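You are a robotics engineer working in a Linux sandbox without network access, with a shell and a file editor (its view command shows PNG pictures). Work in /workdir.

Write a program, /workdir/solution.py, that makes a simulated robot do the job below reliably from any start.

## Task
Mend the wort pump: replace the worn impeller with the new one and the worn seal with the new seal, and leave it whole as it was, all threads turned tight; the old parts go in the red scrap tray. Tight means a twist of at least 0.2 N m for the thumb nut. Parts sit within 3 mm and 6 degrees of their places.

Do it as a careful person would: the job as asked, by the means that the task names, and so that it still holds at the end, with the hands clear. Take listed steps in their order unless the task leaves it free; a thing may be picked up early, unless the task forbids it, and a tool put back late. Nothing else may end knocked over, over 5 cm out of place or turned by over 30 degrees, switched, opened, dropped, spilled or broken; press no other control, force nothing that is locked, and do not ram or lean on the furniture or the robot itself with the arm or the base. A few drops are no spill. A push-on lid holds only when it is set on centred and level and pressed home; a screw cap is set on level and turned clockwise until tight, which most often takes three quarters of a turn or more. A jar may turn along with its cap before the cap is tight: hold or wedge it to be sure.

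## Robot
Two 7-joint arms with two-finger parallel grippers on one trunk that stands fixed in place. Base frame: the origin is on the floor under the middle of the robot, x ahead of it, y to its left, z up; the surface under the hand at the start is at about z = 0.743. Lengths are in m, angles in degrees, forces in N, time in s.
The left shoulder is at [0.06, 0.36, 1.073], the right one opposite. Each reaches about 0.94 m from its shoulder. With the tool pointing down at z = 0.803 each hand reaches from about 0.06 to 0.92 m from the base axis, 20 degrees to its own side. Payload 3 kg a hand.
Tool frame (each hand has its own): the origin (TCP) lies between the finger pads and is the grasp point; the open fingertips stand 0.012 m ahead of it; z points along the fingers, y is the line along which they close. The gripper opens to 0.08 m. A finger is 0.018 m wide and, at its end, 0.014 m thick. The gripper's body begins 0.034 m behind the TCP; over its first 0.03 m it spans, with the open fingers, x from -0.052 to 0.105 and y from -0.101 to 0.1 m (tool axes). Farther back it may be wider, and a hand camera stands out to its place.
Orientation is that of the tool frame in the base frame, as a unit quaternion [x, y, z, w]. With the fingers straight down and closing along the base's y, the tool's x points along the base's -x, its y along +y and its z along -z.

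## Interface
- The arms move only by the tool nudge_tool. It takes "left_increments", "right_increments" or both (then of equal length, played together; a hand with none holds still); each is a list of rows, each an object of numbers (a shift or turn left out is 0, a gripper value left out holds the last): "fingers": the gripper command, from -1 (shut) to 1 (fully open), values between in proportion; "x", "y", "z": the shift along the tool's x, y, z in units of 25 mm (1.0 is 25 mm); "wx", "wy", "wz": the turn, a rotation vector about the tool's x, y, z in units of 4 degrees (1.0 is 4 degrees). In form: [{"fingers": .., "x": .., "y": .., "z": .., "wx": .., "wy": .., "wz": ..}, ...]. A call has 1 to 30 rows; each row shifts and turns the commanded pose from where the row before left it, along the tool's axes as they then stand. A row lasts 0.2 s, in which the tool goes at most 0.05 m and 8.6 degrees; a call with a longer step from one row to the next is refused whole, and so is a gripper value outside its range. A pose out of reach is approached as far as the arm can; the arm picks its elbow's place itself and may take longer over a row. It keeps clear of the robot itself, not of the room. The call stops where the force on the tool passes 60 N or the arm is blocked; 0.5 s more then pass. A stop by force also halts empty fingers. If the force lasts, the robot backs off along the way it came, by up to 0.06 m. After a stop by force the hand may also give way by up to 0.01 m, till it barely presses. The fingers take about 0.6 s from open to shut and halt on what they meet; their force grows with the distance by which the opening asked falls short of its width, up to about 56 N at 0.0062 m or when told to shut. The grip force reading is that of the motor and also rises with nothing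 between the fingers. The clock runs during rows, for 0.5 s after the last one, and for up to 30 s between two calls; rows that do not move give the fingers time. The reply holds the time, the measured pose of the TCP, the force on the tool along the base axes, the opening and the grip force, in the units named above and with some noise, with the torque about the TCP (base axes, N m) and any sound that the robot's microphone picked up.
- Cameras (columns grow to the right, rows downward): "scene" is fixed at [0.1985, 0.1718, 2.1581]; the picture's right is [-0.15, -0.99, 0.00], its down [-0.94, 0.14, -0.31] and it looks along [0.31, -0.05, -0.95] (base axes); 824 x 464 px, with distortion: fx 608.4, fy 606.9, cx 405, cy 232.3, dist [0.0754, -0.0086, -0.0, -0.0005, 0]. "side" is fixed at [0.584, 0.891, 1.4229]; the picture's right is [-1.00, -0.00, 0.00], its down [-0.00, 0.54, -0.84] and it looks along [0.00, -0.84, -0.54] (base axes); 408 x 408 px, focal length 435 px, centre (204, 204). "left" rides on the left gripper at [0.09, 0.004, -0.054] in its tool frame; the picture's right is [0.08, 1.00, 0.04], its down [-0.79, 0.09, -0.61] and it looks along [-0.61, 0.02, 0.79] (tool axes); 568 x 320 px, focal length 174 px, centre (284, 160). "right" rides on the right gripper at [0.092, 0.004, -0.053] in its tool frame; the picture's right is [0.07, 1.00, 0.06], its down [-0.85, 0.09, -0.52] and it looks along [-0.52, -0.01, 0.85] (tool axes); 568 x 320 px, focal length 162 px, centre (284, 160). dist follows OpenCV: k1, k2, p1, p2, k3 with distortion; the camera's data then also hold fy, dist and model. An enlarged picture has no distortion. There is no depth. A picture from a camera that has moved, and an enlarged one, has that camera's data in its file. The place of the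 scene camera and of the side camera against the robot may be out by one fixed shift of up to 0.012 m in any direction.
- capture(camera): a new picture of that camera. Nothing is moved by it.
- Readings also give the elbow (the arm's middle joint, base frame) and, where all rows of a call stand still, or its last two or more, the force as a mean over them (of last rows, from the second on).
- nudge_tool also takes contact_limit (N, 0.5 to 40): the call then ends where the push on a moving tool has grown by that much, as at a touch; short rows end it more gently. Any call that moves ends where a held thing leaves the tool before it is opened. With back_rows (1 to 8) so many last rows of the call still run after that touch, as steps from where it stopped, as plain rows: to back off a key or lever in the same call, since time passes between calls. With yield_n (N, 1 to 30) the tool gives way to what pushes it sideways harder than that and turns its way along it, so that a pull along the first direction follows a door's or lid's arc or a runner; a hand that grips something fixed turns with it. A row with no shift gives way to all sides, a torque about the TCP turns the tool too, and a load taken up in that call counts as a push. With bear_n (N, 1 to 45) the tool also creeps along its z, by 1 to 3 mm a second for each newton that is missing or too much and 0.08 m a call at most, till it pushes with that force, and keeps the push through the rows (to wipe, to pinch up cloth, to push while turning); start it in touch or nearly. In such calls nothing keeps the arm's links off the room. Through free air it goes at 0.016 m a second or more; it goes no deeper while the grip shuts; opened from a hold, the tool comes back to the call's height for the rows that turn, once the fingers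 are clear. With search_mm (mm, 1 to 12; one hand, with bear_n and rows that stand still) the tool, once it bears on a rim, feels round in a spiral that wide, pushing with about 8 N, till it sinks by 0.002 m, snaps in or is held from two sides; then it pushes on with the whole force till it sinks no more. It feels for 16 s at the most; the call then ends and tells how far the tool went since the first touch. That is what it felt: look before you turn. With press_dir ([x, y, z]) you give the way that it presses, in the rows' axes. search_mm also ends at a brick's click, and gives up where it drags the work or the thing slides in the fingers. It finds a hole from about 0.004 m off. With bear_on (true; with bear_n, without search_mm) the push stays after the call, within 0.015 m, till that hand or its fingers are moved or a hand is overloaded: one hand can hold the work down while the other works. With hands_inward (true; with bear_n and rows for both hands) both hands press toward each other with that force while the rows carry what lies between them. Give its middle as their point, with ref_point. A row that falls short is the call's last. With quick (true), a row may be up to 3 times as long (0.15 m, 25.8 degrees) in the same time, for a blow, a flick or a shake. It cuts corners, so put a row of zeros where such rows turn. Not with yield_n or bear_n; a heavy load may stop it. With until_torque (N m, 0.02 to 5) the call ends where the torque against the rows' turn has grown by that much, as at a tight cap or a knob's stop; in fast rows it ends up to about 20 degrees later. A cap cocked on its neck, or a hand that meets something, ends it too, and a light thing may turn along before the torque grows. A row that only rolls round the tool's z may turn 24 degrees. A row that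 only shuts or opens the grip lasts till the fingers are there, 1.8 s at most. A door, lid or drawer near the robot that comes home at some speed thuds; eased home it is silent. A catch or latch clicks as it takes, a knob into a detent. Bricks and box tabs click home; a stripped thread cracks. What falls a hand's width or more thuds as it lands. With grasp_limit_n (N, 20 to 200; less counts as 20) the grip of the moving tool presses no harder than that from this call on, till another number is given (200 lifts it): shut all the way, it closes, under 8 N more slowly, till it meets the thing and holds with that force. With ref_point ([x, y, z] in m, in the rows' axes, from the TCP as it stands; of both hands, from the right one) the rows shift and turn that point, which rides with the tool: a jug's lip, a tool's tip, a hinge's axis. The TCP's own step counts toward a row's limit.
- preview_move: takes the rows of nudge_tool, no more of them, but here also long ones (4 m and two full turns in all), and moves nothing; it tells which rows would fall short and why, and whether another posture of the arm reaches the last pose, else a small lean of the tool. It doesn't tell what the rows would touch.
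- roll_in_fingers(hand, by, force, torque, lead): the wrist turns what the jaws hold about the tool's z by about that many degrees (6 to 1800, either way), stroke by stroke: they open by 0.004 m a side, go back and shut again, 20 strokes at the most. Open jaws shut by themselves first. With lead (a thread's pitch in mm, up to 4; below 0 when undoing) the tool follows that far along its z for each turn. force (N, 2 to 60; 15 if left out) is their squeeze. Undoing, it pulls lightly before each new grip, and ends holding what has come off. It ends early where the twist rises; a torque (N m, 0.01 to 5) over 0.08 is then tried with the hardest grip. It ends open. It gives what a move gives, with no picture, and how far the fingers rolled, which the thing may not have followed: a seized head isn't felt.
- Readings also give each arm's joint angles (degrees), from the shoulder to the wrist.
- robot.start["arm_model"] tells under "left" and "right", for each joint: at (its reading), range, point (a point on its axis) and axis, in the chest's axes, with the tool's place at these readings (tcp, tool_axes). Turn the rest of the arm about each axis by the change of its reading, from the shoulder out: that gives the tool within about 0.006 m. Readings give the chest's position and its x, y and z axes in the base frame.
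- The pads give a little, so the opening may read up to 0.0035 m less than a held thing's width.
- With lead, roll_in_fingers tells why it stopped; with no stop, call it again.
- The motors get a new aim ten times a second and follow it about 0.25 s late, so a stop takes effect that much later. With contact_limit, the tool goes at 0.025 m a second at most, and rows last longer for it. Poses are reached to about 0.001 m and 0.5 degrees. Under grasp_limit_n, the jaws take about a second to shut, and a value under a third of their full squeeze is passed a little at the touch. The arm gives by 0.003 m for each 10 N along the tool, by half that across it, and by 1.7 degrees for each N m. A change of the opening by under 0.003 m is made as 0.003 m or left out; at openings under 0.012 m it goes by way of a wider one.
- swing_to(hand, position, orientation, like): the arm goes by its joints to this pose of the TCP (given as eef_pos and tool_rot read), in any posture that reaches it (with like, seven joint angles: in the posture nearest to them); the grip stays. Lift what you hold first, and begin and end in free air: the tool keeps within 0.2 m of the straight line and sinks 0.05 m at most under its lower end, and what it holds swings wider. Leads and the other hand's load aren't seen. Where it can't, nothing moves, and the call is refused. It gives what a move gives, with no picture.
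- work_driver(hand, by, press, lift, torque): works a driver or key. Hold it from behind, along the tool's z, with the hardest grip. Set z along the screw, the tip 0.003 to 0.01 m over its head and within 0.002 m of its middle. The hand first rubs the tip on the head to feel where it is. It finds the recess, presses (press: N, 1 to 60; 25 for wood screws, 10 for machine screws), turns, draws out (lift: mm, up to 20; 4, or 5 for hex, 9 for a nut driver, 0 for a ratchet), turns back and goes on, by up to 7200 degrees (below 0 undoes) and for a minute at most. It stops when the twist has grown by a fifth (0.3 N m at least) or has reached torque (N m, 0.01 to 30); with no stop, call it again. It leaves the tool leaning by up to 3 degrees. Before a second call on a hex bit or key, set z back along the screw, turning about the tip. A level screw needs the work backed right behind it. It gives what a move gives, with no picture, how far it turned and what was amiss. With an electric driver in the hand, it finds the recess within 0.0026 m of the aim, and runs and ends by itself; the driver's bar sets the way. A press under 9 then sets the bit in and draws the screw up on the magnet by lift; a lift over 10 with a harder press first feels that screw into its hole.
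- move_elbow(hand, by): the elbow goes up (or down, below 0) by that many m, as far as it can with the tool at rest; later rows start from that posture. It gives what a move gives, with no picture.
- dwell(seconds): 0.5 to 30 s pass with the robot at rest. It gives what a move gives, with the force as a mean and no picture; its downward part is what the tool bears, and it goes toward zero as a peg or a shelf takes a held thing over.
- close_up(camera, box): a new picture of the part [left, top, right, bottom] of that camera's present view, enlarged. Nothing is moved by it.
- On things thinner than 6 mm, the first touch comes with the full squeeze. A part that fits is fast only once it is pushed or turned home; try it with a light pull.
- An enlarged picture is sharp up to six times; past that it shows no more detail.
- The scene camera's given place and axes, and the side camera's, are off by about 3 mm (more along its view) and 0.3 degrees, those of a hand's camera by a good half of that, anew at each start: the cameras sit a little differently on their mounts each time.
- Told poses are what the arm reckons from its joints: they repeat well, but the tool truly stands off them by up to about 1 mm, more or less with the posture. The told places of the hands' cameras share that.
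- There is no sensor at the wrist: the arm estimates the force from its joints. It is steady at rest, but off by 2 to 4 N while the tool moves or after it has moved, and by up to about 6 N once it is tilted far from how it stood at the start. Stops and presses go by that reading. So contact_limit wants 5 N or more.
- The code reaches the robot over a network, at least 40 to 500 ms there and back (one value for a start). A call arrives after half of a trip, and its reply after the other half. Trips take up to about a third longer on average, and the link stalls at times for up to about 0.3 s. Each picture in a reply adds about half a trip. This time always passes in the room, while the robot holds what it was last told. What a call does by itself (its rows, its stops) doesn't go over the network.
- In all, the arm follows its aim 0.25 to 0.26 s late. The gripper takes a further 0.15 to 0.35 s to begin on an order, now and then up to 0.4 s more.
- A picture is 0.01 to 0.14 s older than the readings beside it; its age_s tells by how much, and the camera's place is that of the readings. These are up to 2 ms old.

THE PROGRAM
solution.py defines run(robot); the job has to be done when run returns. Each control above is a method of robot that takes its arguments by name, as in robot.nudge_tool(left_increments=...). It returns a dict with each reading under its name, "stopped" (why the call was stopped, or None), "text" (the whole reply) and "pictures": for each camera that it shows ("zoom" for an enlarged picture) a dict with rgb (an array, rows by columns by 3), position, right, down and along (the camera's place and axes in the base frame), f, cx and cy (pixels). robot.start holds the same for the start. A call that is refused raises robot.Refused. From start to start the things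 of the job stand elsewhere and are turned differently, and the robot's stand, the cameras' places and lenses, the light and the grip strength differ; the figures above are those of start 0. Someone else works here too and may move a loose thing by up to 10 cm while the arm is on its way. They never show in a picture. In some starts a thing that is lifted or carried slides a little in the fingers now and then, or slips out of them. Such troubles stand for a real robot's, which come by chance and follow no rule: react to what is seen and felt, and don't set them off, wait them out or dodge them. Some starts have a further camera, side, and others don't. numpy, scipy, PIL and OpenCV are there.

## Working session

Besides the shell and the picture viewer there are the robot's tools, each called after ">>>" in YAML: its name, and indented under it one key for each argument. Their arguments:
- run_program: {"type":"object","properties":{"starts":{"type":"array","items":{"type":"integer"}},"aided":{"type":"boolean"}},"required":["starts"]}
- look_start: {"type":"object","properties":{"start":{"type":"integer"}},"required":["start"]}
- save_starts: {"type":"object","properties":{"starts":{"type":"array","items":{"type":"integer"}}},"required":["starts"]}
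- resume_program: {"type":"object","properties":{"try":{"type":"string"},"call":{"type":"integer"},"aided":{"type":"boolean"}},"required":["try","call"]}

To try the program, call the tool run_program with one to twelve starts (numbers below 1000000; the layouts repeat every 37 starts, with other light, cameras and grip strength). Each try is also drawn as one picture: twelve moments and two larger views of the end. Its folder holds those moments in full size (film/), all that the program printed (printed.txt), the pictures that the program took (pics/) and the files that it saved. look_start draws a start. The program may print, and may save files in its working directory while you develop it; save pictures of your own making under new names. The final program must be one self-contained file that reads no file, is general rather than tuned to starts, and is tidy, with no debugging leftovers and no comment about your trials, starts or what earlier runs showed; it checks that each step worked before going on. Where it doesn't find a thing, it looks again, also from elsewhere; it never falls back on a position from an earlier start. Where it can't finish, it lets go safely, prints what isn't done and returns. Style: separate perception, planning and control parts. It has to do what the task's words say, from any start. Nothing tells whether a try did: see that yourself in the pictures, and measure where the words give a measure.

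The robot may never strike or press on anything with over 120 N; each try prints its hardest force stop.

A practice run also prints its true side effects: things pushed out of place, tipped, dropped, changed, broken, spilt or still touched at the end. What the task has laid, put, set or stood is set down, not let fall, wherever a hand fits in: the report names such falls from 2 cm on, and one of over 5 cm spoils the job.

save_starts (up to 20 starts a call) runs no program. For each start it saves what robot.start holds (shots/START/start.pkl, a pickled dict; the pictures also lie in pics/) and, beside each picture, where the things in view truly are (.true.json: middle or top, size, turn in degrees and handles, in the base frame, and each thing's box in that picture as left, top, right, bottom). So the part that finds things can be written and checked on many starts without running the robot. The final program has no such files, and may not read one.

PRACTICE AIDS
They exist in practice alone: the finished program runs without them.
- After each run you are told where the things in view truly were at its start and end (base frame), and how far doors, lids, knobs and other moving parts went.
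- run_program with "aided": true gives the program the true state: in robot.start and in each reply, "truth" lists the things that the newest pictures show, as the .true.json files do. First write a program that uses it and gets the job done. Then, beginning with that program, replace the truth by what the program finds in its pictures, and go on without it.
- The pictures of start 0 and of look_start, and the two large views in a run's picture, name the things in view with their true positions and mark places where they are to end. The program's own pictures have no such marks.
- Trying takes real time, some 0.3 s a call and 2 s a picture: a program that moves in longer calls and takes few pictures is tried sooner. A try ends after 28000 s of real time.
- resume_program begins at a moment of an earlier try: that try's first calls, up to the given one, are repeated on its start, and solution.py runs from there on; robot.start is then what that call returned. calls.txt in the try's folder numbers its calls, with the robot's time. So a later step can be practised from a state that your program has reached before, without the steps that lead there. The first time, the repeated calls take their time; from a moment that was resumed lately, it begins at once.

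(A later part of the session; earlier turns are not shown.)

```bash
cd /workdir && cat src/3_plan.py
```

```text
# ======================================================================================================
# Planning
# ======================================================================================================

UPPER_ARM, FOREARM, ARM_SPAN, WRIST_BACK, WRIST_ASIDE = 0.327, 0.393, 0.713, 0.207, 0.088
YAW_RANGE = {'left': (-190, 100), 'right': (-100, 190)}     # from the bearing of the hand off its shoulder
LEAN_RANGE = (-62, 32)      # with a standing part on the table; above 0 the hand's camera goes down
LOW_LEANS = (-52, 20)       # the same with a flat or fallen one
GRIP_LEANS = (0, 12, -12, 20, -22, 26, 32, -32, 42, -42, -52)

# The hand as balls (x, y, z, radius) in its tool frame: palm, plug, camera with its bracket, and neck.
HAND_BALLS = np.array([(x, y, -0.052, 0.018) for x in (-0.008, 0.008) for y in np.linspace(-0.084, 0.084, 9)]
                      + [(-0.032, 0, -0.075, 0.02), (0.089, 0, -0.062, 0.027), (0.05, 0, -0.085, 0.02),
                         (0, 0, -0.13, 0.055), (0, 0, -0.2, 0.06)])
# One shut finger: the face of its tip, its pad and its root.
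FINGER_BALLS = np.array([(x, y, 0.0105, 0.0015) for x in np.linspace(-0.008, 0.008, 5) for y in np.linspace(0.001, 0.013, 4)]
                        + [(0, 0.009, -0.004, 0.009), (0, 0.016, -0.022, 0.012)])
LONG_WAY = 0.12         # from this distance on an empty hand is swung by the joints, and may stray and sink

Grip = namedtuple('Grip', 'reach pose')
Strokes = namedtuple('Strokes', 'reach lean low high')


class Bench:
    """What is known of the table and the things on it. Obstacles are posts: upright cylinders (x, y, top, radius)."""

    def __init__(self, pump, tray, parts, spots, clutter):
        self.pump, self.tray, self.parts = pump, tray, parts
        self.spots = spots          # places on the table, well inside its edges
        self.clutter = clutter      # posts of the things that are no part of the job

    @property
    def table_z(self):
        return self.pump.foot[2]

    def adopt(self, part):
        """Count a part that was mapped as clutter among the parts. A seal's rest stays, as a place to keep off."""
        self.parts.append(part)
        self.clutter = self.clutter[apart(self.clutter, part.top) > part.radius + 0.042]
        if part.kind is SEAL:
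            self.clutter = np.vstack([self.clutter, (*at(part.top, self.table_z), 0.055)])

    def move_tray(self, tray):
        """What lies in the tray goes along with it."""
        turn = about_z(tray.yaw - self.tray.yaw)
        for part in self.parts:
            if self.in_tray(part.middle) and part.foot[2] < self.table_z + TRAY_H:
                part.top, part.axes = tray.middle + turn @ (part.top - self.tray.middle), turn @ part.axes
        self.tray = tray

    def floor_z(self, point):
        """The height of the pump's base plate, the tray's floor or the table, whichever is at this point."""
        if apart(point, self.pump.foot) < PLATE_R * self.pump.scale:
            return self.pump.axis(PLATE_Z)[2]
        return self.tray.middle[2] if self.in_tray(point) else self.table_z

    def in_tray(self, point, margin=0.0):
        inside = np.abs((point - self.tray.middle) @ about_z(self.tray.yaw))[:2] + margin
        return bool(np.all(inside < [self.tray.length / 2, self.tray.width / 2]))

    def posts(self, *without):
        pump, tray = self.pump, self.tray
        posts = [(*pump.axis(top), radius * pump.scale)
                 for top, radius in ((PLATE_Z, PLATE_R), (FLANGE_Z, FLANGE_R), (SPIGOT_Z, SPIGOT_R))]
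        posts += [(*top, 0.003) for top in (pump.axis(PIN_Z), *pump.studs(STUD_Z))]
        along, across = (tray.length / 2 - 0.003) * heading(tray.yaw), (tray.width / 2 - 0.003) * heading(tray.yaw + 90)
        for wall, run in ((along, across), (-along, across), (across, along), (-across, along)):
            posts += [(*at(tray.middle + wall + share * run, self.table_z + TRAY_H), 0.004)
                      for share in np.linspace(-1, 1, 15)]
        for part in self.parts:
            if part not in without and part.kind is COVER:
                posts += [(*part.top, INLET_R * part.scale), (*part.top - 0.036 * part.scale * UP, part.radius)]
            elif part not in without:
                posts += [(*end + radius * np.sin(np.radians(part.tilt)) * UP, radius)
                          for end, radius in ((part.top, part.radius), (part.foot, part.foot_radius))]
        return np.vstack([posts, self.clutter])


class Hold:
    """How a part sits in a hand: its top and axes in the tool frame, and the hand's lean for setting it down.

    That is upright if the hand can lean so far, else on its side. Fallen scrap, and what is held by its ends, stays as it is.
    """

    def __init__(self, part, pos, tool, seen=None):
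        self.part, self.top, self.axes = part, (part.top - pos) @ tool, tool.T @ part.axes
        self.seen = seen        # the top and axes as the hand's camera sees them
        lean = wrap(np.degrees(np.arctan2(-self.axes[0, 2], -self.axes[2, 2])) + 60) - 60
        if part.fallen and (part.worn or abs(self.axes[1, 2]) > 0.7):
            self.lean = lean_of(tool)
        elif part.fallen and not LEAN_RANGE[0] - 8 < lean < LEAN_RANGE[1] + 8:
            self.lean = np.clip(lean - np.sign(lean) * LYING, *LOW_LEANS)
        else:
            self.lean = np.clip(lean, *(LOW_LEANS if part.kind is SEAL else LEAN_RANGE)) * (abs(lean) > 1.5)
        set_down = tool_axes(Pose(pos, 0.0, self.lean)) @ self.axes
        self.turn = bearing(set_down[:, 0])      # the part's yaw less the hand's
        self.tilt = tilt_of(set_down)
        self.depth = part.rise(self.tilt)

    def pose_for(self, top, yaw):
        """The hand pose with this yaw that holds the part upright with its top there."""
        pose = Pose(top, yaw, self.lean)
        return shifted(pose, -tool_axes(pose) @ self.top)

    def placed(self, pos, tool):
        """The part's top and axes with the hand there."""
        return pos + tool @ self.top, tool @ self.axes

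    def balls(self, pose):
        """Balls round the part's lower rim."""
        top, axes = self.placed(pose.pos, tool_axes(pose))
        rim = (self.part.radius - 0.005) * heading(np.arange(0, 360, 30)) - (self.part.height - 0.005) * UP
        return np.column_stack([top + rim @ axes.T, np.full(len(rim), 0.005)])


class Reach:
    """Where one arm can go and what room it takes."""

    def __init__(self, side, shoulder):
        self.side, self.shoulder, self.table_z = side, shoulder, ROUGH_TABLE_Z

    def wrist(self, pose):
        along = tool_axes(pose)[:, 2]
        neck = pose.pos - WRIST_BACK * along
        inward = self.shoulder - neck
        return neck + WRIST_ASIDE * unit(inward - (inward @ along) * along)

    def _arm_angles(self, pose):
        """With the elbow up: the arm's bearing and the slopes of upper arm and forearm."""
        offset = self.wrist(pose) - self.shoulder
        length = min(np.linalg.norm(offset), ARM_SPAN)
        slope = np.arctan2(offset[2], np.hypot(*offset[:2]))
        bends = [np.arccos((near ** 2 + length ** 2 - far ** 2) / (2 * near * length))
                 for near, far in ((UPPER_ARM, FOREARM), (FOREARM, UPPER_ARM))]
        return bearing(offset), slope + bends[0], slope - bends[1]

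    def _elbow_and_wrist(self, pose):
        turn, *slopes = self._arm_angles(pose)
        limbs = [length * (np.cos(slope) * heading(turn) + np.sin(slope) * UP)
                 for length, slope in zip((UPPER_ARM, FOREARM), slopes)]
        return self.shoulder + np.cumsum(limbs, axis=0)

    def posture(self, pose):
        """Joint angles near those that reach the pose with the elbow up and the upper arm not twisted."""
        turn, upper, fore = self._arm_angles(pose)
        upper, fore, mirror = np.degrees(upper), np.degrees(fore), np.sign(self.shoulder[1])
        return [-mirror * turn, 75 - upper, 0, upper - fore + 27, 0, fore + 78, mirror * (pose.yaw - turn)]

    def slack(self, pose):
        """How much farther the arm could stretch."""
        return ARM_SPAN - np.linalg.norm(self.wrist(pose) - self.shoulder)

    def allows(self, pose):
        """Whether the pose is in reach, with the hand's body clear of the table and of the other arm's shoulder."""
        tool = tool_axes(pose)
        lowest = pose.pos[2] + (HAND_BALLS[:, :3] @ tool[2] - HAND_BALLS[:, 3]).min()
        return (self.slack(pose) >= 0 and lowest > self.table_z + 0.006
                and apart(pose.pos - 0.3 * tool[:, 2], self.shoulder * [1, -1, 1]) > 0.23)

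    def yaws(self, point, period, phase=0.0):
        """The yaws, whole periods from phase, that the wrist can take at this point."""
        low, high = bearing(point - self.shoulder) + np.array(YAW_RANGE[self.side])
        return np.arange(low + (phase - low) % period, high, period)

    def strain(self, pose):
        """From 0 with the wrist in the middle of its turn to 1 at either end."""
        low, high = YAW_RANGE[self.side]
        return abs(2 * (pose.yaw - bearing(pose.pos - self.shoulder)) - low - high) / (high - low)

    def nearest(self, pose):
        """The pose drawn level toward the shoulder until it is in reach."""
        return shifted(pose, 1.15 * min(self.slack(pose), 0) * heading(bearing(pose.pos - self.shoulder)))

    def balls(self, pose, opening=None, hold=None):
        """The hand and forearm as balls in the base frame; with the fingers if an opening is given, and with the load."""
        local = HAND_BALLS
        if opening is not None:
            finger = FINGER_BALLS + [0, opening / 2, 0, 0]
            local = np.vstack([local, finger, finger * [1, -1, 1, 1]])
        elbow, wrist = self._elbow_and_wrist(pose)
        bulge = wrist + 0.075 * heading(bearing(wrist - self.shoulder) + 90)
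        balls = [np.column_stack([pose.pos + local[:, :3] @ tool_axes(pose).T, local[:, 3]]),
                 [(*point, 0.06) for point in (bulge, *np.linspace(wrist, elbow - 0.06 * UP, 5))]]
        return np.vstack(balls + ([hold.balls(pose)] if hold else []))

    def rest(self):
        """A pose beside the work, out of the scene camera's way."""
        return Pose(self.shoulder + [0.22, 0.24 * np.sign(self.shoulder[1]), 0.05], 0.0, 0.0)


def gap(balls, posts):
    """The least distance between any ball and any post; below 0 where they overlap."""
    out = apart(balls[:, None], posts) - posts[:, 3]
    up = balls[:, None, 2] - posts[:, 2]
    distance = np.where((out > 0) & (up > 0), np.hypot(out, up), np.maximum(out, up))
    return float((distance - balls[:, None, 3]).min())


def best_pose(reach, poses, posts, opening, hold=None, cost=None, least=0.002):
    """Of the poses in reach and at least so clear of the posts, the one with fair room and least cost; else None."""
    cost = cost or reach.strain
    rated = [(gap(reach.balls(pose, opening, hold), posts), cost(pose), pose) for pose in poses if reach.allows(pose)]
    rated = [(min(room, 0.02) - 0.01 * price, pose) for room, price, pose in rated if room > least and price < np.inf]
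    return max(rated, key=lambda entry: entry[0])[1] if rated else None


def plan_path(reach, start, goal, bench, hold=None):
    """The corners of a way up, across and down that clears everything. A load is carried as low as it can be."""
    def corners(z):
        return [raised(pose, max(z - pose.pos[2], 0)) for pose in (start, goal)] + [goal]

    posts, distance = bench.posts(hold and hold.part), apart(start.pos, goal.pos)
    hang = max(FINGERTIP, hold.depth + hold.top[2] if hold else 0)
    near = apart(np.linspace(start.pos, goal.pos, 12)[:, None], posts).min(axis=0) < 0.3
    safe = posts[near, 2].max(initial=bench.table_z + 0.05) + hang + 0.07
    if distance < 0.005 and abs(start.yaw - goal.yaw) + abs(start.lean - goal.lean) < 5:
        return corners(max(start.pos[2], goal.pos[2]))
    if hold or distance < LONG_WAY:
        margin = 0.015 if distance < LONG_WAY else 0.025
        for z in np.arange(max(start.pos[2], goal.pos[2]), safe, 0.01):
            up, over, _ = corners(z)
            if all(gap(reach.balls(pose, 0.06, hold), posts) > margin for pose in [up] + line(up, over, 0.02, 12)):
                return corners(z)
    return corners(safe)


def touch_pose(reach, point, lean):
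    """The pose, facing away from the shoulder, in which the lowest part of the fingertips is at this point."""
    pose = Pose(point, bearing(point - reach.shoulder), lean)
    return shifted(pose, -tool_axes(pose) @ (0.008 * np.sign(lean), 0, FINGERTIP))


def least_lean(reach, points):
    """The least lean with which the fingertips reach all these points."""
    return next((lean for lean in range(0, 20, 4) if min(reach.slack(touch_pose(reach, point, lean)) for point in points) > 0), 20)


def opening_for(part):
    return max(part.grip_width, part.fallen * part.height) + (0.018 if part.kind in (NUT, COVER) else 0.015)


def width_in(grip, part):
    """How wide the part is between the fingers in this grip."""
    if part.tilt > 150:
        return 2 * part.foot_radius
    return part.height if part.fallen and abs(tool_axes(grip)[:, 1] @ part.axes[:, 2]) > 0.7 else part.grip_width


def wall_grip(seal, yaw, quarter, lean):
    """The pose with the seal's wall between the fingertips, on the side a quarter turn from the hand's yaw."""
    out = unit(np.cross(seal.axes[:, 2], heading(yaw + quarter - 90)))
    return Pose(seal.top + (seal.radius - seal.grip_width / 2) * out - seal.grip_depth * UP, yaw, lean)


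def grip_poses(reach, part, lean):
    """The ways to take a part: a seal by its wall, an impeller by two vane tips or aslant by its disc, the others by the top.

    One that lies on its side is taken across its head or by its ends, and one that stands on its head by its foot.
    """
    point = part.top - part.grip_depth * UP
    if part.kind is SEAL:
        return [wall_grip(part, yaw, quarter, lean) for yaw in reach.yaws(point, 15) for quarter in (-90, 90)]
    if not part.fallen:
        if part.kind is IMPELLER and (part.fitted or not lean):
            return [Pose(point, yaw, lean) for yaw in reach.yaws(point, 60, part.yaw + 90)]
        return [Pose(point - 0.005 * (part.kind is IMPELLER) * UP, yaw, lean) for yaw in reach.yaws(point, 15, part.yaw)]
    head, way = part.top - 0.008 * part.axes[:, 2], bearing(part.axes[:, 2])
    holds = [(part.foot - 0.008 * UP, 15, 0)] if part.tilt > 150 else [(head, 180, way), (at(part.middle, head[2]), 180, way + 90)]
    poses = [Pose(point, yaw, lean) for point, period, phase in holds for yaw in reach.yaws(point, period, phase)]
    return [shifted(pose, -0.0055 * tool_axes(pose)[:, 2]) for pose in poses]


def plan_grip(reaches, part, bench, lean=0, cost=None):
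    """Which arm takes a part, and how; else None.

    If it can be: so that a fallen part can be turned up, with room to spare, with this lean and by the first arm.
    """
    posts, tilts = bench.posts(part), [part.tilt - 65] * int(part.fallen) + [np.inf]
    for tilt, least, more, reach in product(tilts, (0.007, 0.002, -0.002), GRIP_LEANS, reaches):
        poses = [pose for pose in grip_poses(reach, part, lean + more) if Hold(part, pose.pos, tool_axes(pose)).tilt < tilt]
        pose = best_pose(reach, poses, posts, opening_for(part), cost=cost, least=least)
        if pose:
            return Grip(reach, pose)
    return None


def amend_grip(grip, part, bench):
    """The pose most like the planned one, now that the part has been seen from near; else None."""
    return best_pose(grip.reach, grip_poses(grip.reach, part, grip.pose.lean), bench.posts(part), opening_for(part), least=-0.003,
                     cost=lambda pose: abs(pose.yaw - grip.pose.yaw) / 20 + apart(pose.pos, grip.pose.pos) / 0.01)


def plan_perched_grip(reach, seal, bench):
    """How to take a seal that lies askew on the pump, with nothing but its wall between the fingers; else None."""
    posts = bench.posts(seal)
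    for deeper in (0.0025, 0.001, -0.0005):
        poses = [raised(wall_grip(seal, yaw, quarter, 0.0), -deeper) for yaw in reach.yaws(seal.top, 3) for quarter in (-90, 90)]
        poses = [pose for pose in poses if gap(reach.balls(pose, seal.grip_width), posts) > 0.001]
        pose = best_pose(reach, poses, posts, opening_for(seal), cost=lambda pose: 0.1 * reach.strain(pose), least=0.001)
        if pose:
            return pose
    return None


def plan_spots(reaches, part, bench):
    """Roomy places on the table, near the pump, where all these arms can easily take the part; the best first."""
    posts = bench.posts(part)
    room = (apart(bench.spots[:, None], posts) - posts[:, 3] - 0.04 * (posts[:, 2] > bench.table_z + 0.08)).min(axis=1)
    distance = np.array([apart(bench.spots, reach.shoulder) for reach in reaches])
    slack = np.minimum(ARM_SPAN + WRIST_ASIDE - 0.01 - distance, distance - 0.28).min(axis=0)
    merit = np.minimum(room - part.radius, 0.075) + 0.5 * np.minimum(slack, 0.1) - 0.15 * apart(bench.spots, bench.pump.foot)
    fit = (room > part.radius + 0.015) & (slack > 0.04)
    return [at(spot, bench.table_z) for spot in bench.spots[fit][distinct_best(merit[fit], bench.spots[fit], 6, 0.04)]]


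def plan_set_down(reach, hold, yaw, places, bench):
    """The hand pose that stands the held part on one of these places, with little turning from this yaw; else None."""
    poses = [hold.pose_for(place + hold.depth * UP, turned) for place in places for turned in reach.yaws(place, 15, yaw)]
    return best_pose(reach, poses, bench.posts(hold.part), opening_for(hold.part), hold,
                     cost=lambda pose: abs(pose.yaw - yaw) / 360 + 0.3 * reach.strain(pose), least=0.005)


def tray_places(tray):
    """Places in either half of the tray."""
    return [tray.middle + along * tray.length * heading(tray.yaw) + across * heading(tray.yaw + 90)
            for along in (-0.22, 0.22) for across in (0, -0.009, 0.009)]


def plan_search(part, bench, changes, reach=0.13):
    """Patches (middle, reach) of the level surfaces on which a part may be, from where it was last known outward.

    Returns those at changes in the picture that no other part accounts for, and those that cover the whole table.
    """
    def on_table(middles, half):
        return [(middle, half) for middle in middles if np.abs(bench.spots - middle).max(axis=1).min() < half + 0.1]

    others = [other for other in bench.parts if other is not part and not other.lost]
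    likely = on_table([at(place, bench.table_z) for place in changes
                       if all(apart(place, other.middle) > other.radius - 0.005 for other in others)], 0.04)
    every = on_table(at(part.top, bench.table_z) + box_of_shifts((0.55, 0.8, 0), 2 * reach), reach + 0.01)
    if part.lost and apart(part.top, bench.pump.foot) < reach:
        every += [(part.seat.top - part.height * UP, 0.01), (bench.pump.axis(FLANGE_Z), FLANGE_R)]
    return [sorted(patches, key=lambda patch: np.linalg.norm(patch[0] - part.foot)) for patches in (likely, every)]


def plan_lookout(reach, place, bench):
    """A pose high over the place, with the hand's camera on the side away from the pump."""
    posts = bench.posts()
    point = reach.shoulder + max(apart(place, reach.shoulder), 0.28) * heading(bearing(place - reach.shoulder))
    point = at(point, posts[apart(posts, point) < 0.25, 2].max(initial=bench.table_z + 0.15) + 0.08)
    yaw = min(reach.yaws(point, 15)[2:-2], key=lambda yaw: abs(wrap(yaw - bearing(bench.pump.foot - place))))
    return reach.nearest(Pose(point, yaw, 0.0))


def plan_strokes(reaches, top, posts, leans=(0, 4, -4, 7, -7, 10, -10, 13, -13, 16, -16)):
    """The arm, its lean, and the lowest and highest yaw for turning a nut whose top is here."""
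    options = []
    for lean, reach in product(leans, reaches):
        yaws = reach.yaws(top, 5)
        runs, count = ndimage.label([reach.slack(Pose(top + 0.02 * UP, yaw, lean)) >= 0
                                     and gap(reach.balls(Pose(top, yaw, lean)), posts) > 0.005 for yaw in yaws])
        spans = [yaws[runs == run + 1] for run in range(count)]
        options += [(np.ptp(span) - 5 * abs(lean), Strokes(reach, lean, span[0], span[-1])) for span in spans if len(span) > 9]
        if any(merit > 170 for merit, _ in options):
            break
    if not options:
        raise Trouble('a nut is out of reach')
    return max(options, key=lambda option: option[0])[1]
```

```bash
cd /workdir && cat src/4_control.py
```

```text
# ======================================================================================================
# Control
# ======================================================================================================

FULL_GRIP = 200
TOUCH = 7       # the push that counts as a touch, in N


class Link:
    """Passes calls to the robot and keeps the newest readings."""

    def __init__(self, robot):
        self.robot, self.readings = robot, dict(robot.start)

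    def call(self, name, **arguments):
        try:
            reply = getattr(self.robot, name)(**arguments)
        except self.robot.Refused as refusal:
            raise Refusal(f'{name} was refused: {refusal}') from refusal
        self.readings.update(reply)
        return reply


class Arm:
    """Moves one hand. Rows add to the commanded pose, which is not read out, so it is tracked here as the aim."""

    def __init__(self, link, side):
        self.link, self.side = link, side
        chest = np.array(link.readings['chest position'])
        self.reach = Reach(side, chest + link.readings['arm_model'][side]['point'][0])
        self.hold = None
        self.take_aim()

    def _read(self, name):
        return np.array(self.link.readings[f'{self.side}_{name}'], float)

    pos = property(lambda self: self._read('eef_pos'))
    axes = property(lambda self: Rotation.from_quat(self._read('tool_rot')).as_matrix())
    width = property(lambda self: float(self._read('width')))
    force = property(lambda self: self._read('ft_force'))
    twist = property(lambda self: self._read('torque')[2])

    @property
    def pose(self):
        """The measured pose; the last joint tells which whole turn the yaw is in."""
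        axes = self.axes
        roll = self._read('joint angles')[6] * (1 if self.side == 'left' else -1)
        rough = bearing(self.pos - self.reach.shoulder) + roll
        return Pose(self.pos, rough + wrap(bearing(axes[:, 1]) - 90 - rough), lean_of(axes))

    def centred(self, point):
        """The point moved to midway between the fingers, where the middle of a gripped thing must be."""
        closing = heading(self.pose.yaw + 90)
        return point + closing * (closing @ (self.pos - point))

    def take_aim(self):
        """Reckon the next move from where the hand is measured to be."""
        self.aim, self._aim_axes, self._free_moves = self.pose, self.axes, 0
        if abs(self.aim.lean) < 2:
            self.aim = self.aim._replace(lean=0.0)

    def _trim_aim(self):
        """In free air the hand stands at its aim, give or take friction: average that out over the moves."""
        error = self.pos - self.aim.pos
        self._free_moves = 1 if np.linalg.norm(error) > 0.002 else min(self._free_moves + 1, 8)
        turn = Rotation.from_matrix(self._aim_axes.T @ self.axes).as_rotvec()
        self.aim = shifted(self.aim, error / self._free_moves)
        self._aim_axes = self._aim_axes @ Rotation.from_rotvec(turn / self._free_moves).as_matrix()

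    def nudge(self, rows, **options):
        return self._call('nudge_tool', **{f'{self.side}_increments': rows}, **options)

    def _call(self, name, **arguments):
        """Returns why the hand stopped short, or None."""
        reply = self.link.call(name, **arguments)
        stopped = reply['stopped'] or ('out of reach' if 'out of reach' in reply['text'] else None)
        if self.hold:
            part = self.hold.part
            part.top, part.axes = self.hold.placed(self.pos, self.axes)
            if 'left the tool' in (stopped or '') or self.width < 0.4 * part.grip_width:
                self.hold, part.lost = None, True
                self.take_aim()
                raise Trouble(f'the {part.name} slipped out of the fingers')
        return stopped

    def follow(self, poses, opening=None, **limits):
        """Go through the poses, a row each, with the fingers going to this opening. Returns why it stopped short, or None."""
        for first in range(0, len(poses), 30):
            rows, pos, axes = [], self.aim.pos, self._aim_axes
            for pose in poses[first:first + 30]:
                shift = axes.T @ (pose.pos - pos) / 0.025
                turn = Rotation.from_matrix(axes.T @ tool_axes(pose)).as_rotvec(degrees=True) / 4
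                rows.append(dict(zip(('x', 'y', 'z', 'wx', 'wy', 'wz'), np.round([*shift, *turn], 6).tolist())))
                pos, axes = pose.pos, tool_axes(pose)
            if opening is not None:
                rows[0]['fingers'] = self._fingers(opening)
            stopped = self.nudge(rows, **limits)
            if stopped and "row's line" in stopped and np.linalg.norm(pos - self.aim.pos) > 0.001:
                way = unit(pos - self.aim.pos)
                self.aim = shifted(self.aim, way * (way @ (self.pos - self.aim.pos)))
            elif stopped:
                self.take_aim()
            if stopped:
                return stopped
            self.aim, self._aim_axes = pose, axes
        return None

    def move(self, pose, step=0.01, turn=8, **options):
        return self.follow(line(self.aim, pose, step, turn), **options)

    def fly(self, corners, opening=None):
        """Go through free air from corner to corner, as far as they are in reach; gently with a load."""
        poses = []
        for start, end in zip([self.aim] + corners, corners):
            poses += map(self.reach.nearest, line(start, end, 0.018 if self.hold else 0.03, 8))
        stopped = self.follow(poses, opening)
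        if stopped and np.linalg.norm(self.pos - poses[-1].pos) > 0.005:
            raise Trouble(f'the {self.side} hand was stopped on its way: {stopped}')
        self._trim_aim()

    def travel(self, up, over, goal, opening=None):
        """Fly up, across and down. The joints take an empty hand a long way, which undoes the twist that rows give the arm."""
        if up.pos[2] > self.aim.pos[2] + 0.001:
            self.fly([up])
        if apart(up.pos, over.pos) > LONG_WAY and not self.hold:
            self._swing(self.reach.nearest(over))
        self.fly([over, goal], opening)

    def _swing(self, pose):
        """Go to the pose by the joints, if the robot finds a way."""
        try:
            stopped = self._call('swing_to', hand=self.side, position=pose.pos.tolist(),
                                 orientation=Rotation.from_matrix(tool_axes(pose)).as_quat().tolist(),
                                 like=[float(angle) for angle in self.reach.posture(pose)])
        except Refusal:
            return
        self.take_aim()
        if stopped:
            raise Trouble(f'the {self.side} hand was stopped on its way: {stopped}')

    def creep(self, pose, step=0.004):
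        """Go slowly toward the pose. Returns whether something was met."""
        return bool(self.move(pose, step, contact_limit=TOUCH))

    def touch(self, pose):
        """Creep at a pace fit to meet something hard."""
        return self.creep(pose, 0.0018)

    def roll(self, yaw, rise=0.0, **limits):
        """Turn about the vertical, rising evenly. Returns why the hand stopped short, or None."""
        end = raised(self.aim, rise)._replace(yaw=yaw)
        if self.aim.lean:
            return self.move(end, **limits)
        return self.follow([self.aim] + line(self.aim, end, 0.01, 22.5), **limits)

    def push(self, depth):
        """Aim this far below the present aim (above it if negative). Returns whether the hand goes along."""
        before, self._free_moves = self.pos[2], 0
        self.move(raised(self.aim, -depth), step=0.003)
        return (before - self.pos[2]) / depth > 0.55

    def press(self, z, most):
        """Push down until the hand stalls at about height z. Returns whether it does before it lags by most."""
        while self.pos[2] - self.aim.pos[2] < most:
            before = self.pos[2]
            self.push(np.clip(min(before - z, most - before + self.aim.pos[2]), 0.003, 0.009))
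            if before - self.pos[2] < 0.0007 and self.pos[2] < z + 0.002 and self.pos[2] - self.aim.pos[2] > 0.005:
                return self.pos[2] > z - 0.0025
        return False

    def ease(self):
        """Stop pushing or pulling."""
        self.move(self.aim._replace(pos=at(self.aim.pos, self.pos[2])))

    def stir(self, depth, radius):
        """Aim this much lower and circle in a widening spiral, so that what the fingers hold slips onto its seat."""
        middle = raised(self.aim, -depth)
        self.follow([shifted(middle, share * radius * heading(1080 * share)) for share in np.linspace(0.15, 1, 24)] + [middle])

    def feel_for_hole(self, force, reach_mm):
        """Bear down and feel round in a spiral until the held part sinks."""
        down = -self.axes[2]
        self.nudge([{'x': 0.0}] * 2, bear_n=force, search_mm=reach_mm, press_dir=down.tolist())
        self.take_aim()

    @staticmethod
    def _fingers(opening):
        return float(np.clip(opening / 0.04 - 1, -1, 1))

    def open(self, opening):
        self.hold = None
        self.nudge([{'fingers': self._fingers(opening)}], grasp_limit_n=FULL_GRIP)

    def shut(self, force=FULL_GRIP):
        """Returns the width of what is held."""
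        self.nudge([{'fingers': -1.0}], grasp_limit_n=force)
        return self.width


class Camera:
    """Takes pictures with the scene camera, or with the one on an arm's hand."""

    def __init__(self, link, name, arm=None):
        self.link, self.name, self.arm = link, name, arm
        self.error = np.zeros(3)        # true place less told place; of a hand's camera, in tool axes
        self._lessons = 0
        self.first, self._first_frame = self._view(link.robot.start['pictures'][name]), self._frame()

    def _frame(self):
        return (self.arm.pos, self.arm.axes) if self.arm else (np.zeros(3), np.eye(3))

    def _view(self, picture):
        pos, axes = self._frame()
        return View(picture, axes @ self.error, (pos, axes, self.arm.width) if self.arm else None)

    def learn(self, miss):
        """Take into the mean error that a thing was truly this far from where it was seen."""
        self._lessons += 1
        self.error = self.error + miss @ self._frame()[1] / self._lessons

    def whole(self):
        return self._view(self.link.call('capture', camera=self.name)['pictures'][self.name])

    def close(self, point, radius):
        """An enlarged view of what lies within radius of the point."""
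        (pos, axes), (first_pos, first_axes) = self._frame(), self._first_frame
        point = first_pos + first_axes @ axes.T @ (point - pos)
        size = np.array(self.first.rgb.shape[1::-1])
        half = np.minimum(max(radius * self.first.focal[0] / max(self.first.depth(point), 0.01), size[1] / 12), size / 2)
        middle = np.clip(self.first.pixels(point), half, size - half)
        box = np.round([*(middle - half), *(middle + half)]).astype(int).tolist()
        return self._view(self.link.call('close_up', camera=self.name, box=box)['pictures']['zoom'])
```

```bash
cd /workdir && cat src/5_handling.py
```

```text
# ======================================================================================================
# The job
# ======================================================================================================

# The share of a part's outline that must show: where the part is expected, anywhere else, and to need no further look.
SEEN, FOUND, SURE = 0.5, 0.65, 0.75
HOVER = 0.06                # how far above a grip the hand looks at the part
TRIES = 5


def gather(looks):
    """The sightings of one look after another, until one is beyond doubt."""
    sightings = []
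    for look in looks:
        sightings += look
        if any(sighting.support > SURE for sighting in look):
            break
    return sightings


class Handler:
    """Finds, takes, carries and sets down parts with either hand. One hand works at a time; the other rests."""

    def __init__(self, robot):
        link = Link(robot)
        self.arms = {side: Arm(link, side) for side in SIDES}
        self.cameras = {side: Camera(link, side, arm) for side, arm in self.arms.items()}
        self.scene = Camera(link, 'scene')
        self.bench = None
        self.overview = None    # the scene camera's view of the table as it was at first
        self.mirages = []       # the tops of sightings that did not bear a nearer look

    @property
    def fitter(self):
        """The arm that works on the pump."""
        return self.nearest_arm(self.bench.pump.studs(0))

    def reaches(self, first):
        return [first.reach] + [arm.reach for arm in self.arms.values() if arm is not first]

    def nearest_arm(self, points):
        return min(self.arms.values(), key=lambda arm: apart(points, arm.reach.shoulder).max())

    def rest(self, but=None):
        for arm in self.arms.values():
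            if arm is not but and apart(arm.pos, arm.reach.rest().pos) > 0.03:
                arm.travel(*plan_path(arm.reach, arm.aim, arm.reach.rest(), self.bench))

    def go(self, arm, goal, opening=None):
        self.rest(but=arm)
        arm.travel(*plan_path(arm.reach, arm.aim, goal, self.bench, arm.hold), opening)

    # ---- Looking

    def calibrate(self):
        """Draw both hands back and see by their fingers how their cameras sit."""
        for side, arm in self.arms.items():
            camera, rest = self.cameras[side], arm.reach.rest()
            for yaw in (0, 40, -40):
                arm.fly([rest._replace(yaw=yaw)], 0.08)
                error = camera_error(camera.close(arm.pos, 0.036))
                if error is not None:
                    camera.error = camera.error + error
                    break

    def survey(self):
        """Find the pump, the tray and the room on the table. Returns the tops of the nuts."""
        for guess in pump_candidates(self.scene.whole()):
            view = self.scene.close(guess.axis(0.17), 0.1)
            found = measure_pump([view], guess, 0.008, 0)
            if found:
                break
        else:
            raise Trouble('the pump was not seen')
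        rough = found[0]
        self.map_bench(rough)
        self.bench.parts = [Part('cover', COVER, rough.scale, Seat(rough.axis(COVER_Z + 0.02), 0.0))]
        arm, views = self.fitter, []
        for yaw in sorted(arm.reach.yaws(rough.foot, 120, rough.outlet + 60), reverse=arm.side == 'left'):
            self.go(arm, Pose(rough.axis(COVER_Z) + 0.07 * UP, yaw, 0.0), 0.08)
            views.append(self.cameras[arm.side].close(rough.axis(NUT_SEATED_Z), 0.065))
        found = measure_pump(views, rough, 0.028, 0.028)
        if not found:
            raise Trouble('the pump could not be measured')
        seen, knobs = found
        lean = least_lean(arm.reach, [seen.axis(COVER_Z)])
        top_z = self.feel_height(arm, [seen.axis(COVER_Z)], lean)
        spots = plan_spots([arm.reach], Part('fingers', NUT, 1), self.bench)
        table_z = self.feel_height(arm, [at(spot, seen.foot[2]) for spot in spots], lean)
        pump = Pump(at(seen.foot, table_z), (top_z - table_z) / COVER_Z, seen.outlet)
        self.scene.error = self.scene.error + fixed_camera_error(view, rough, pump)
        self.map_bench(pump)
        return knobs + pump.axis(COVER_Z) - seen.axis(COVER_Z)

    def map_bench(self, pump):
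        self.rest()
        self.overview = self.scene.whole()
        views = [self.overview] + [view for camera in self.cameras.values() for view in (camera.first, camera.whole())
                                   if view.shows(table_round(pump)).mean() > 0.2]
        tray = next(filter(None, (find_tray(view, pump) for view in views)), None)
        if not tray:
            raise Trouble('the scrap tray was not seen')
        floor = box_of_shifts((tray.length / 2 - 0.01, tray.width / 2 - 0.01, 0), 0.02) @ about_z(tray.yaw).T
        known = [(*point, 0.005) for point in tray.middle + floor + TRAY_H * UP]
        for arm in self.arms.values():
            arm.reach.table_z = pump.foot[2]
        self.bench = Bench(pump, tray, [], *map_table(views, pump, known + [(*pump.axis(COVER_Z), PLATE_R * pump.scale)]))

    def feel_height(self, arm, points, lean):
        """The height of a surface, felt with the fingertips at one of these points where it was seen."""
        for point in points:
            pose = touch_pose(arm.reach, point, lean)
            self.go(arm, raised(pose, 0.04), 0.012)
            if not arm.creep(raised(pose, 0.008)):
                arm.touch(raised(pose, -0.012))
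            if not arm.push(0.004) and abs(arm.pos[2] - pose.pos[2]) < 0.008:
                return point[2] + arm.pos[2] - pose.pos[2]
        raise Trouble('nothing was felt where a surface was seen')

    def unclaimed(self, part, sightings):
        """The sightings that are not of another part of the same kind."""
        others = [other for other in self.bench.parts if other is not part and other.kind is part.kind and not other.lost]
        return [seen for seen in sightings if seen.support > SEEN
                and all(apart(seen.top - part.height / 2 * seen.axes[:, 2], other.middle) > part.radius for other in others)]

    def accept(self, part, sightings):
        """Put the part where it was best seen. Returns whether it was seen at all."""
        if sightings:
            part.top, part.axes, _ = max(sightings, key=lambda sighting: sighting.support)
            part.felt = part.lost = False
            part.fitted = part.kind is not NUT and self.bench.pump.carries(part)
        return bool(sightings)

    def glimpse(self, arm, part):
        """Sightings of a part from the hand that hovers over it."""
        view = self.cameras[arm.side].close(part.middle, part.radius + 0.03)
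        if part.kind is SEAL:
            return self.unclaimed(part, find_ring(view, part, part.top, self.bench.table_z + np.array([0, TRAY_FLOOR, REST_H])))
        tilts = sorted(TILTS[part.kind], key=lambda tilt: abs(tilt - part.tilt))
        place = at(part.middle, part.top[2] - part.rise(tilts[0]))
        return gather(self.unclaimed(part, find_resting(view, part, tilt, place, 0.025))
                      for tilt in (tilts[:1] if part.fitted else tilts))

    def look_on_pump(self, part):
        """See how a part lies on the pump, from further sides if need be. Returns whether it is there."""
        def look_from(yaw):
            self.go(arm, Pose(above, yaw, 0.0), 0.08)
            return self.glimpse(arm, part)

        arm, above = self.fitter, part.seat.top + (HOVER + FINGERTIP) * UP
        yaws = sorted(arm.reach.yaws(above, 90, arm.aim.yaw), key=lambda yaw: abs(yaw - arm.aim.yaw))
        return self.accept(part, gather(map(look_from, yaws)))

    def confirm(self, arm, part, learn=False):
        """Sight a part; where its place was known by touch and it is seen near there, that place stands.

        With learn, the difference is put down to the camera.
        """
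        top, axes, felt = part.top, part.axes, part.felt
        if not self.accept(part, self.glimpse(arm, part)):
            return False
        if felt and np.linalg.norm(top - part.top) < (0.005 if learn else 0.002):
            if learn:
                self.cameras[arm.side].learn(top - part.top)
            part.top, part.felt = top, True
            if part.kind is NUT or np.abs(axes - part.axes).max() < 0.025:
                part.axes = axes
        return True

    def search(self, part):
        """Look for a part: in its seat if it was lost near there, where the scene has changed, and then all over."""
        last = part.top, part.axes
        if part.lost and apart(part.top, part.seat.top) < 0.06 and not self.doubt(part.seat.top):
            part.top, part.axes = part.seat.top, about_z(part.seat.yaw)
            if self.look_on_pump(part):
                return
        part.top, part.axes = last
        self.rest()
        likely, every = plan_search(part, self.bench, find_changes(self.overview, self.scene.whole(), self.bench.table_z + 0.025))
        for patches, from_hands in ((likely, False), (likely[:4], True), (every, False), (every, True)):
            looks = (self.scan(self.camera_over(place, from_hands), part, place, reach) for place, reach in patches)
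            if self.accept(part, [sighting for sighting in gather(looks) if sighting.support > FOUND]):
                return
        raise Missing(f'the {part.name} was not found')

    def doubt(self, top):
        return 0.2 * sum(np.linalg.norm(top - mirage) < 0.01 for mirage in self.mirages)

    def camera_over(self, place, from_hands):
        """Get a free view of the place, for the scene camera or for that of the nearer hand. Returns the camera."""
        if not from_hands:
            self.rest()
            return self.scene
        arm = self.nearest_arm(place)
        self.go(arm, plan_lookout(arm.reach, place, self.bench), 0.08)
        return self.cameras[arm.side]

    def scan(self, camera, part, place, reach):
        """Sightings of a part on one patch. A seal is put half way between its floor and the height of its rest."""
        def on_its_floor(top, axes, support):
            top = view.at_height(top, top[2] + max(self.bench.floor_z(top) - place[2], REST_H / 2 * (part.kind is SEAL)))
            return Sighting(top, axes, support - self.doubt(top))

        view = camera.close(place, max(reach, 0.12) + max(part.radius, part.height))
        return gather(self.unclaimed(part, [on_its_floor(*seen) for seen in find_resting(view, part, tilt, place, reach)])
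                      for tilt in TILTS[part.kind])

    def gauge(self, arm):
        """See how the held part sits, and follow what it has slid in the fingers since the last look."""
        part, before = arm.hold.part, arm.hold.seen
        view = self.cameras[arm.side].close(part.middle, part.radius + 0.02)
        top, axes, support = find_held(view, part, part.top, part.axes)[0]
        if support < SEEN:
            arm.shut()
            return
        if part.kind is SEAL:
            part.top, part.axes = top, axes
        elif before:
            shift, swing = top - arm.pos - arm.axes @ before[0], axes @ (arm.axes @ before[1]).T
            if np.linalg.norm(np.cross(shift, unit(top - view.place))) < 0.0008 and np.linalg.norm(swing[:2, 2]) < 0.03:
                return
            part.top, part.axes = part.top + shift, swing @ part.axes
        arm.hold = Hold(part, arm.pos, arm.axes, ((top - arm.pos) @ arm.axes, arm.axes.T @ axes))

    def check_tray(self, arm):
        """Look at the tray from the hand that holds a part over it. Returns whether it is seen in its place."""
        bench = self.bench
        tray = find_tray_again(self.cameras[arm.side].whole(), bench.pump, bench.tray)
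        if tray and apart(tray.middle, bench.tray.middle) < 0.012 and abs(tray.yaw - bench.tray.yaw) < 8:
            return True
        if not tray:
            self.park(arm, [arm.reach])
            self.rest()
            tray = find_tray_again(self.scene.whole(), bench.pump, bench.tray)
        if not tray:
            raise Trouble('the scrap tray was not seen')
        bench.move_tray(tray)
        return False

    # ---- Moving parts

    def grasp(self, arm, part, grip):
        """Go down to the grip and shut. Returns whether the part is held; if not, the hand is open above it again."""
        above, width = arm.aim, width_in(grip, part)
        arm.move(raised(grip, 0.035))
        arm.creep(grip)
        if arm.pos[2] < grip.pos[2] + 0.003 and abs(arm.shut() - width) < 0.0015 + 0.06 * width:
            if part.kind is not SEAL:
                part.top = part.top + arm.centred(part.middle) - part.middle
            arm.hold = Hold(part, arm.pos, arm.axes)
            self.gauge(arm)
            return True
        arm.open(opening_for(part))
        arm.move(above)
        return False

    def seize(self, part, first, lean=0, cost=None):
        """Grip a part where it stands, with this arm if that can. Returns the arm that holds it."""
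        misses = 0
        for _ in range(2 * TRIES):
            grip, planned = plan_grip(self.reaches(first), part, self.bench, lean, cost), part.top
            if grip:
                arm = self.arms[grip.reach.side]
                self.go(arm, raised(grip.pose, HOVER), opening_for(part))
            if not grip or misses == 2 or not (self.confirm(arm, part) or part.fitted):
                self.mirages.append(planned)
                part.lost, misses = True, 0
                self.search(part)
            elif np.linalg.norm(planned - part.top) < 0.015:
                pose = amend_grip(grip, part, self.bench)
                if pose and self.grasp(arm, part, pose):
                    return arm
                misses += 1
        raise Trouble(f'the {part.name} could not be gripped')

    def bring(self, part, arm, lean=0, cost=None):
        """Get a part into this hand with about this lean, if need be by way of a place that is handier."""
        for _ in range(TRIES):
            taker = self.seize(part, arm, lean, cost)
            if taker is arm and abs(arm.hold.lean - lean) < 8:
                return
            self.park(taker, [taker.reach, arm.reach])
        raise Trouble(f'the {part.name} could not be got into the {arm.side} hand')

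    def let_go(self, arm, opening=None):
        """Stop pressing, open and rise."""
        opening = opening or opening_for(arm.hold.part)
        arm.ease()
        arm.open(opening)
        arm.fly([raised(arm.aim, 0.005), raised(arm.aim, 0.015), raised(arm.aim, HOVER)])

    def set_down(self, arm, pose):
        """Stand the held part where this pose was to put it, and see that it is there."""
        part = arm.hold.part
        foot = arm.hold.placed(pose.pos, tool_axes(pose))[0] - arm.hold.depth * UP
        self.gauge(arm)
        pose = arm.hold.pose_for(foot + arm.hold.depth * UP, pose.yaw)
        arm.move(raised(pose, 0.03))
        if arm.creep(raised(pose, 0.012)):
            raise Trouble(f'something is in the way of the {part.name}')
        arm.touch(raised(pose, -0.015))
        self.let_go(arm)
        part.top = at(part.middle if part.fallen else part.foot, foot[2] + part.height)
        part.axes, part.felt = about_z(part.yaw), part.kind is not SEAL
        if not self.confirm(arm, part, learn=abs(arm.aim.lean) < 18):
            part.lost = True
            self.search(part)

    def park(self, arm, reaches):
        """Stand the held part on the table where these arms can take it."""
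        for spot in plan_spots(reaches, arm.hold.part, self.bench):
            pose = plan_set_down(arm.reach, arm.hold, arm.aim.yaw, [spot], self.bench)
            if pose:
                self.go(arm, raised(pose, HOVER))
                return self.set_down(arm, pose)
        raise Trouble(f'no room to put the {arm.hold.part.name} down')

    def free_hands(self):
        """Get the hands empty and clear of the work."""
        for arm in self.arms.values():
            if apart(arm.pos, arm.reach.rest().pos) > 0.03 or arm.hold:
                arm.take_aim()
                if arm.hold and not arm.hold.part.fitted:
                    arm.move(arm.reach.nearest(raised(arm.aim, HOVER)), step=0.004)
                    self.park(arm, [arm.reach])
                else:
                    self.let_go(arm, min(arm.width + 0.008, 0.08))

    def lower_loads(self):
        """As a last resort, leave what is still held on whatever is under it."""
        for arm in self.arms.values():
            if arm.hold:
                arm.touch(arm.aim._replace(pos=at(arm.aim.pos, self.bench.table_z)))
                self.let_go(arm)

    def recover(self):
        """After a mishap: free the hands, search for what is lost, and take a nut that has fallen on the pump off it."""
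        self.free_hands()
        for part in self.bench.parts if self.bench else []:
            if part.lost:
                self.search(part)
            if part.kind is NUT and not part.fitted and self.bench.pump.carries(part):
                arm = self.seize(part, self.fitter)
                self.park(arm, [arm.reach])

    def scrap(self, part):
        """Put a part into the tray, from the hand that holds it or from the table."""
        for _ in range(2 * TRIES):
            nearest = self.nearest_arm(self.bench.tray.middle)
            arm = next((arm for arm in self.arms.values() if arm.hold), None)
            if not arm and self.bench.in_tray(part.middle, part.radius):
                return
            arm = arm or self.seize(part, nearest)
            pose = plan_set_down(arm.reach, arm.hold, arm.aim.yaw, tray_places(self.bench.tray), self.bench)
            if not pose:
                self.park(arm, [arm.reach, nearest.reach])
                continue
            self.go(arm, raised(pose, HOVER))
            if self.check_tray(arm):
                self.set_down(arm, pose)
        raise Trouble(f'the {part.name} did not get into the tray')
```

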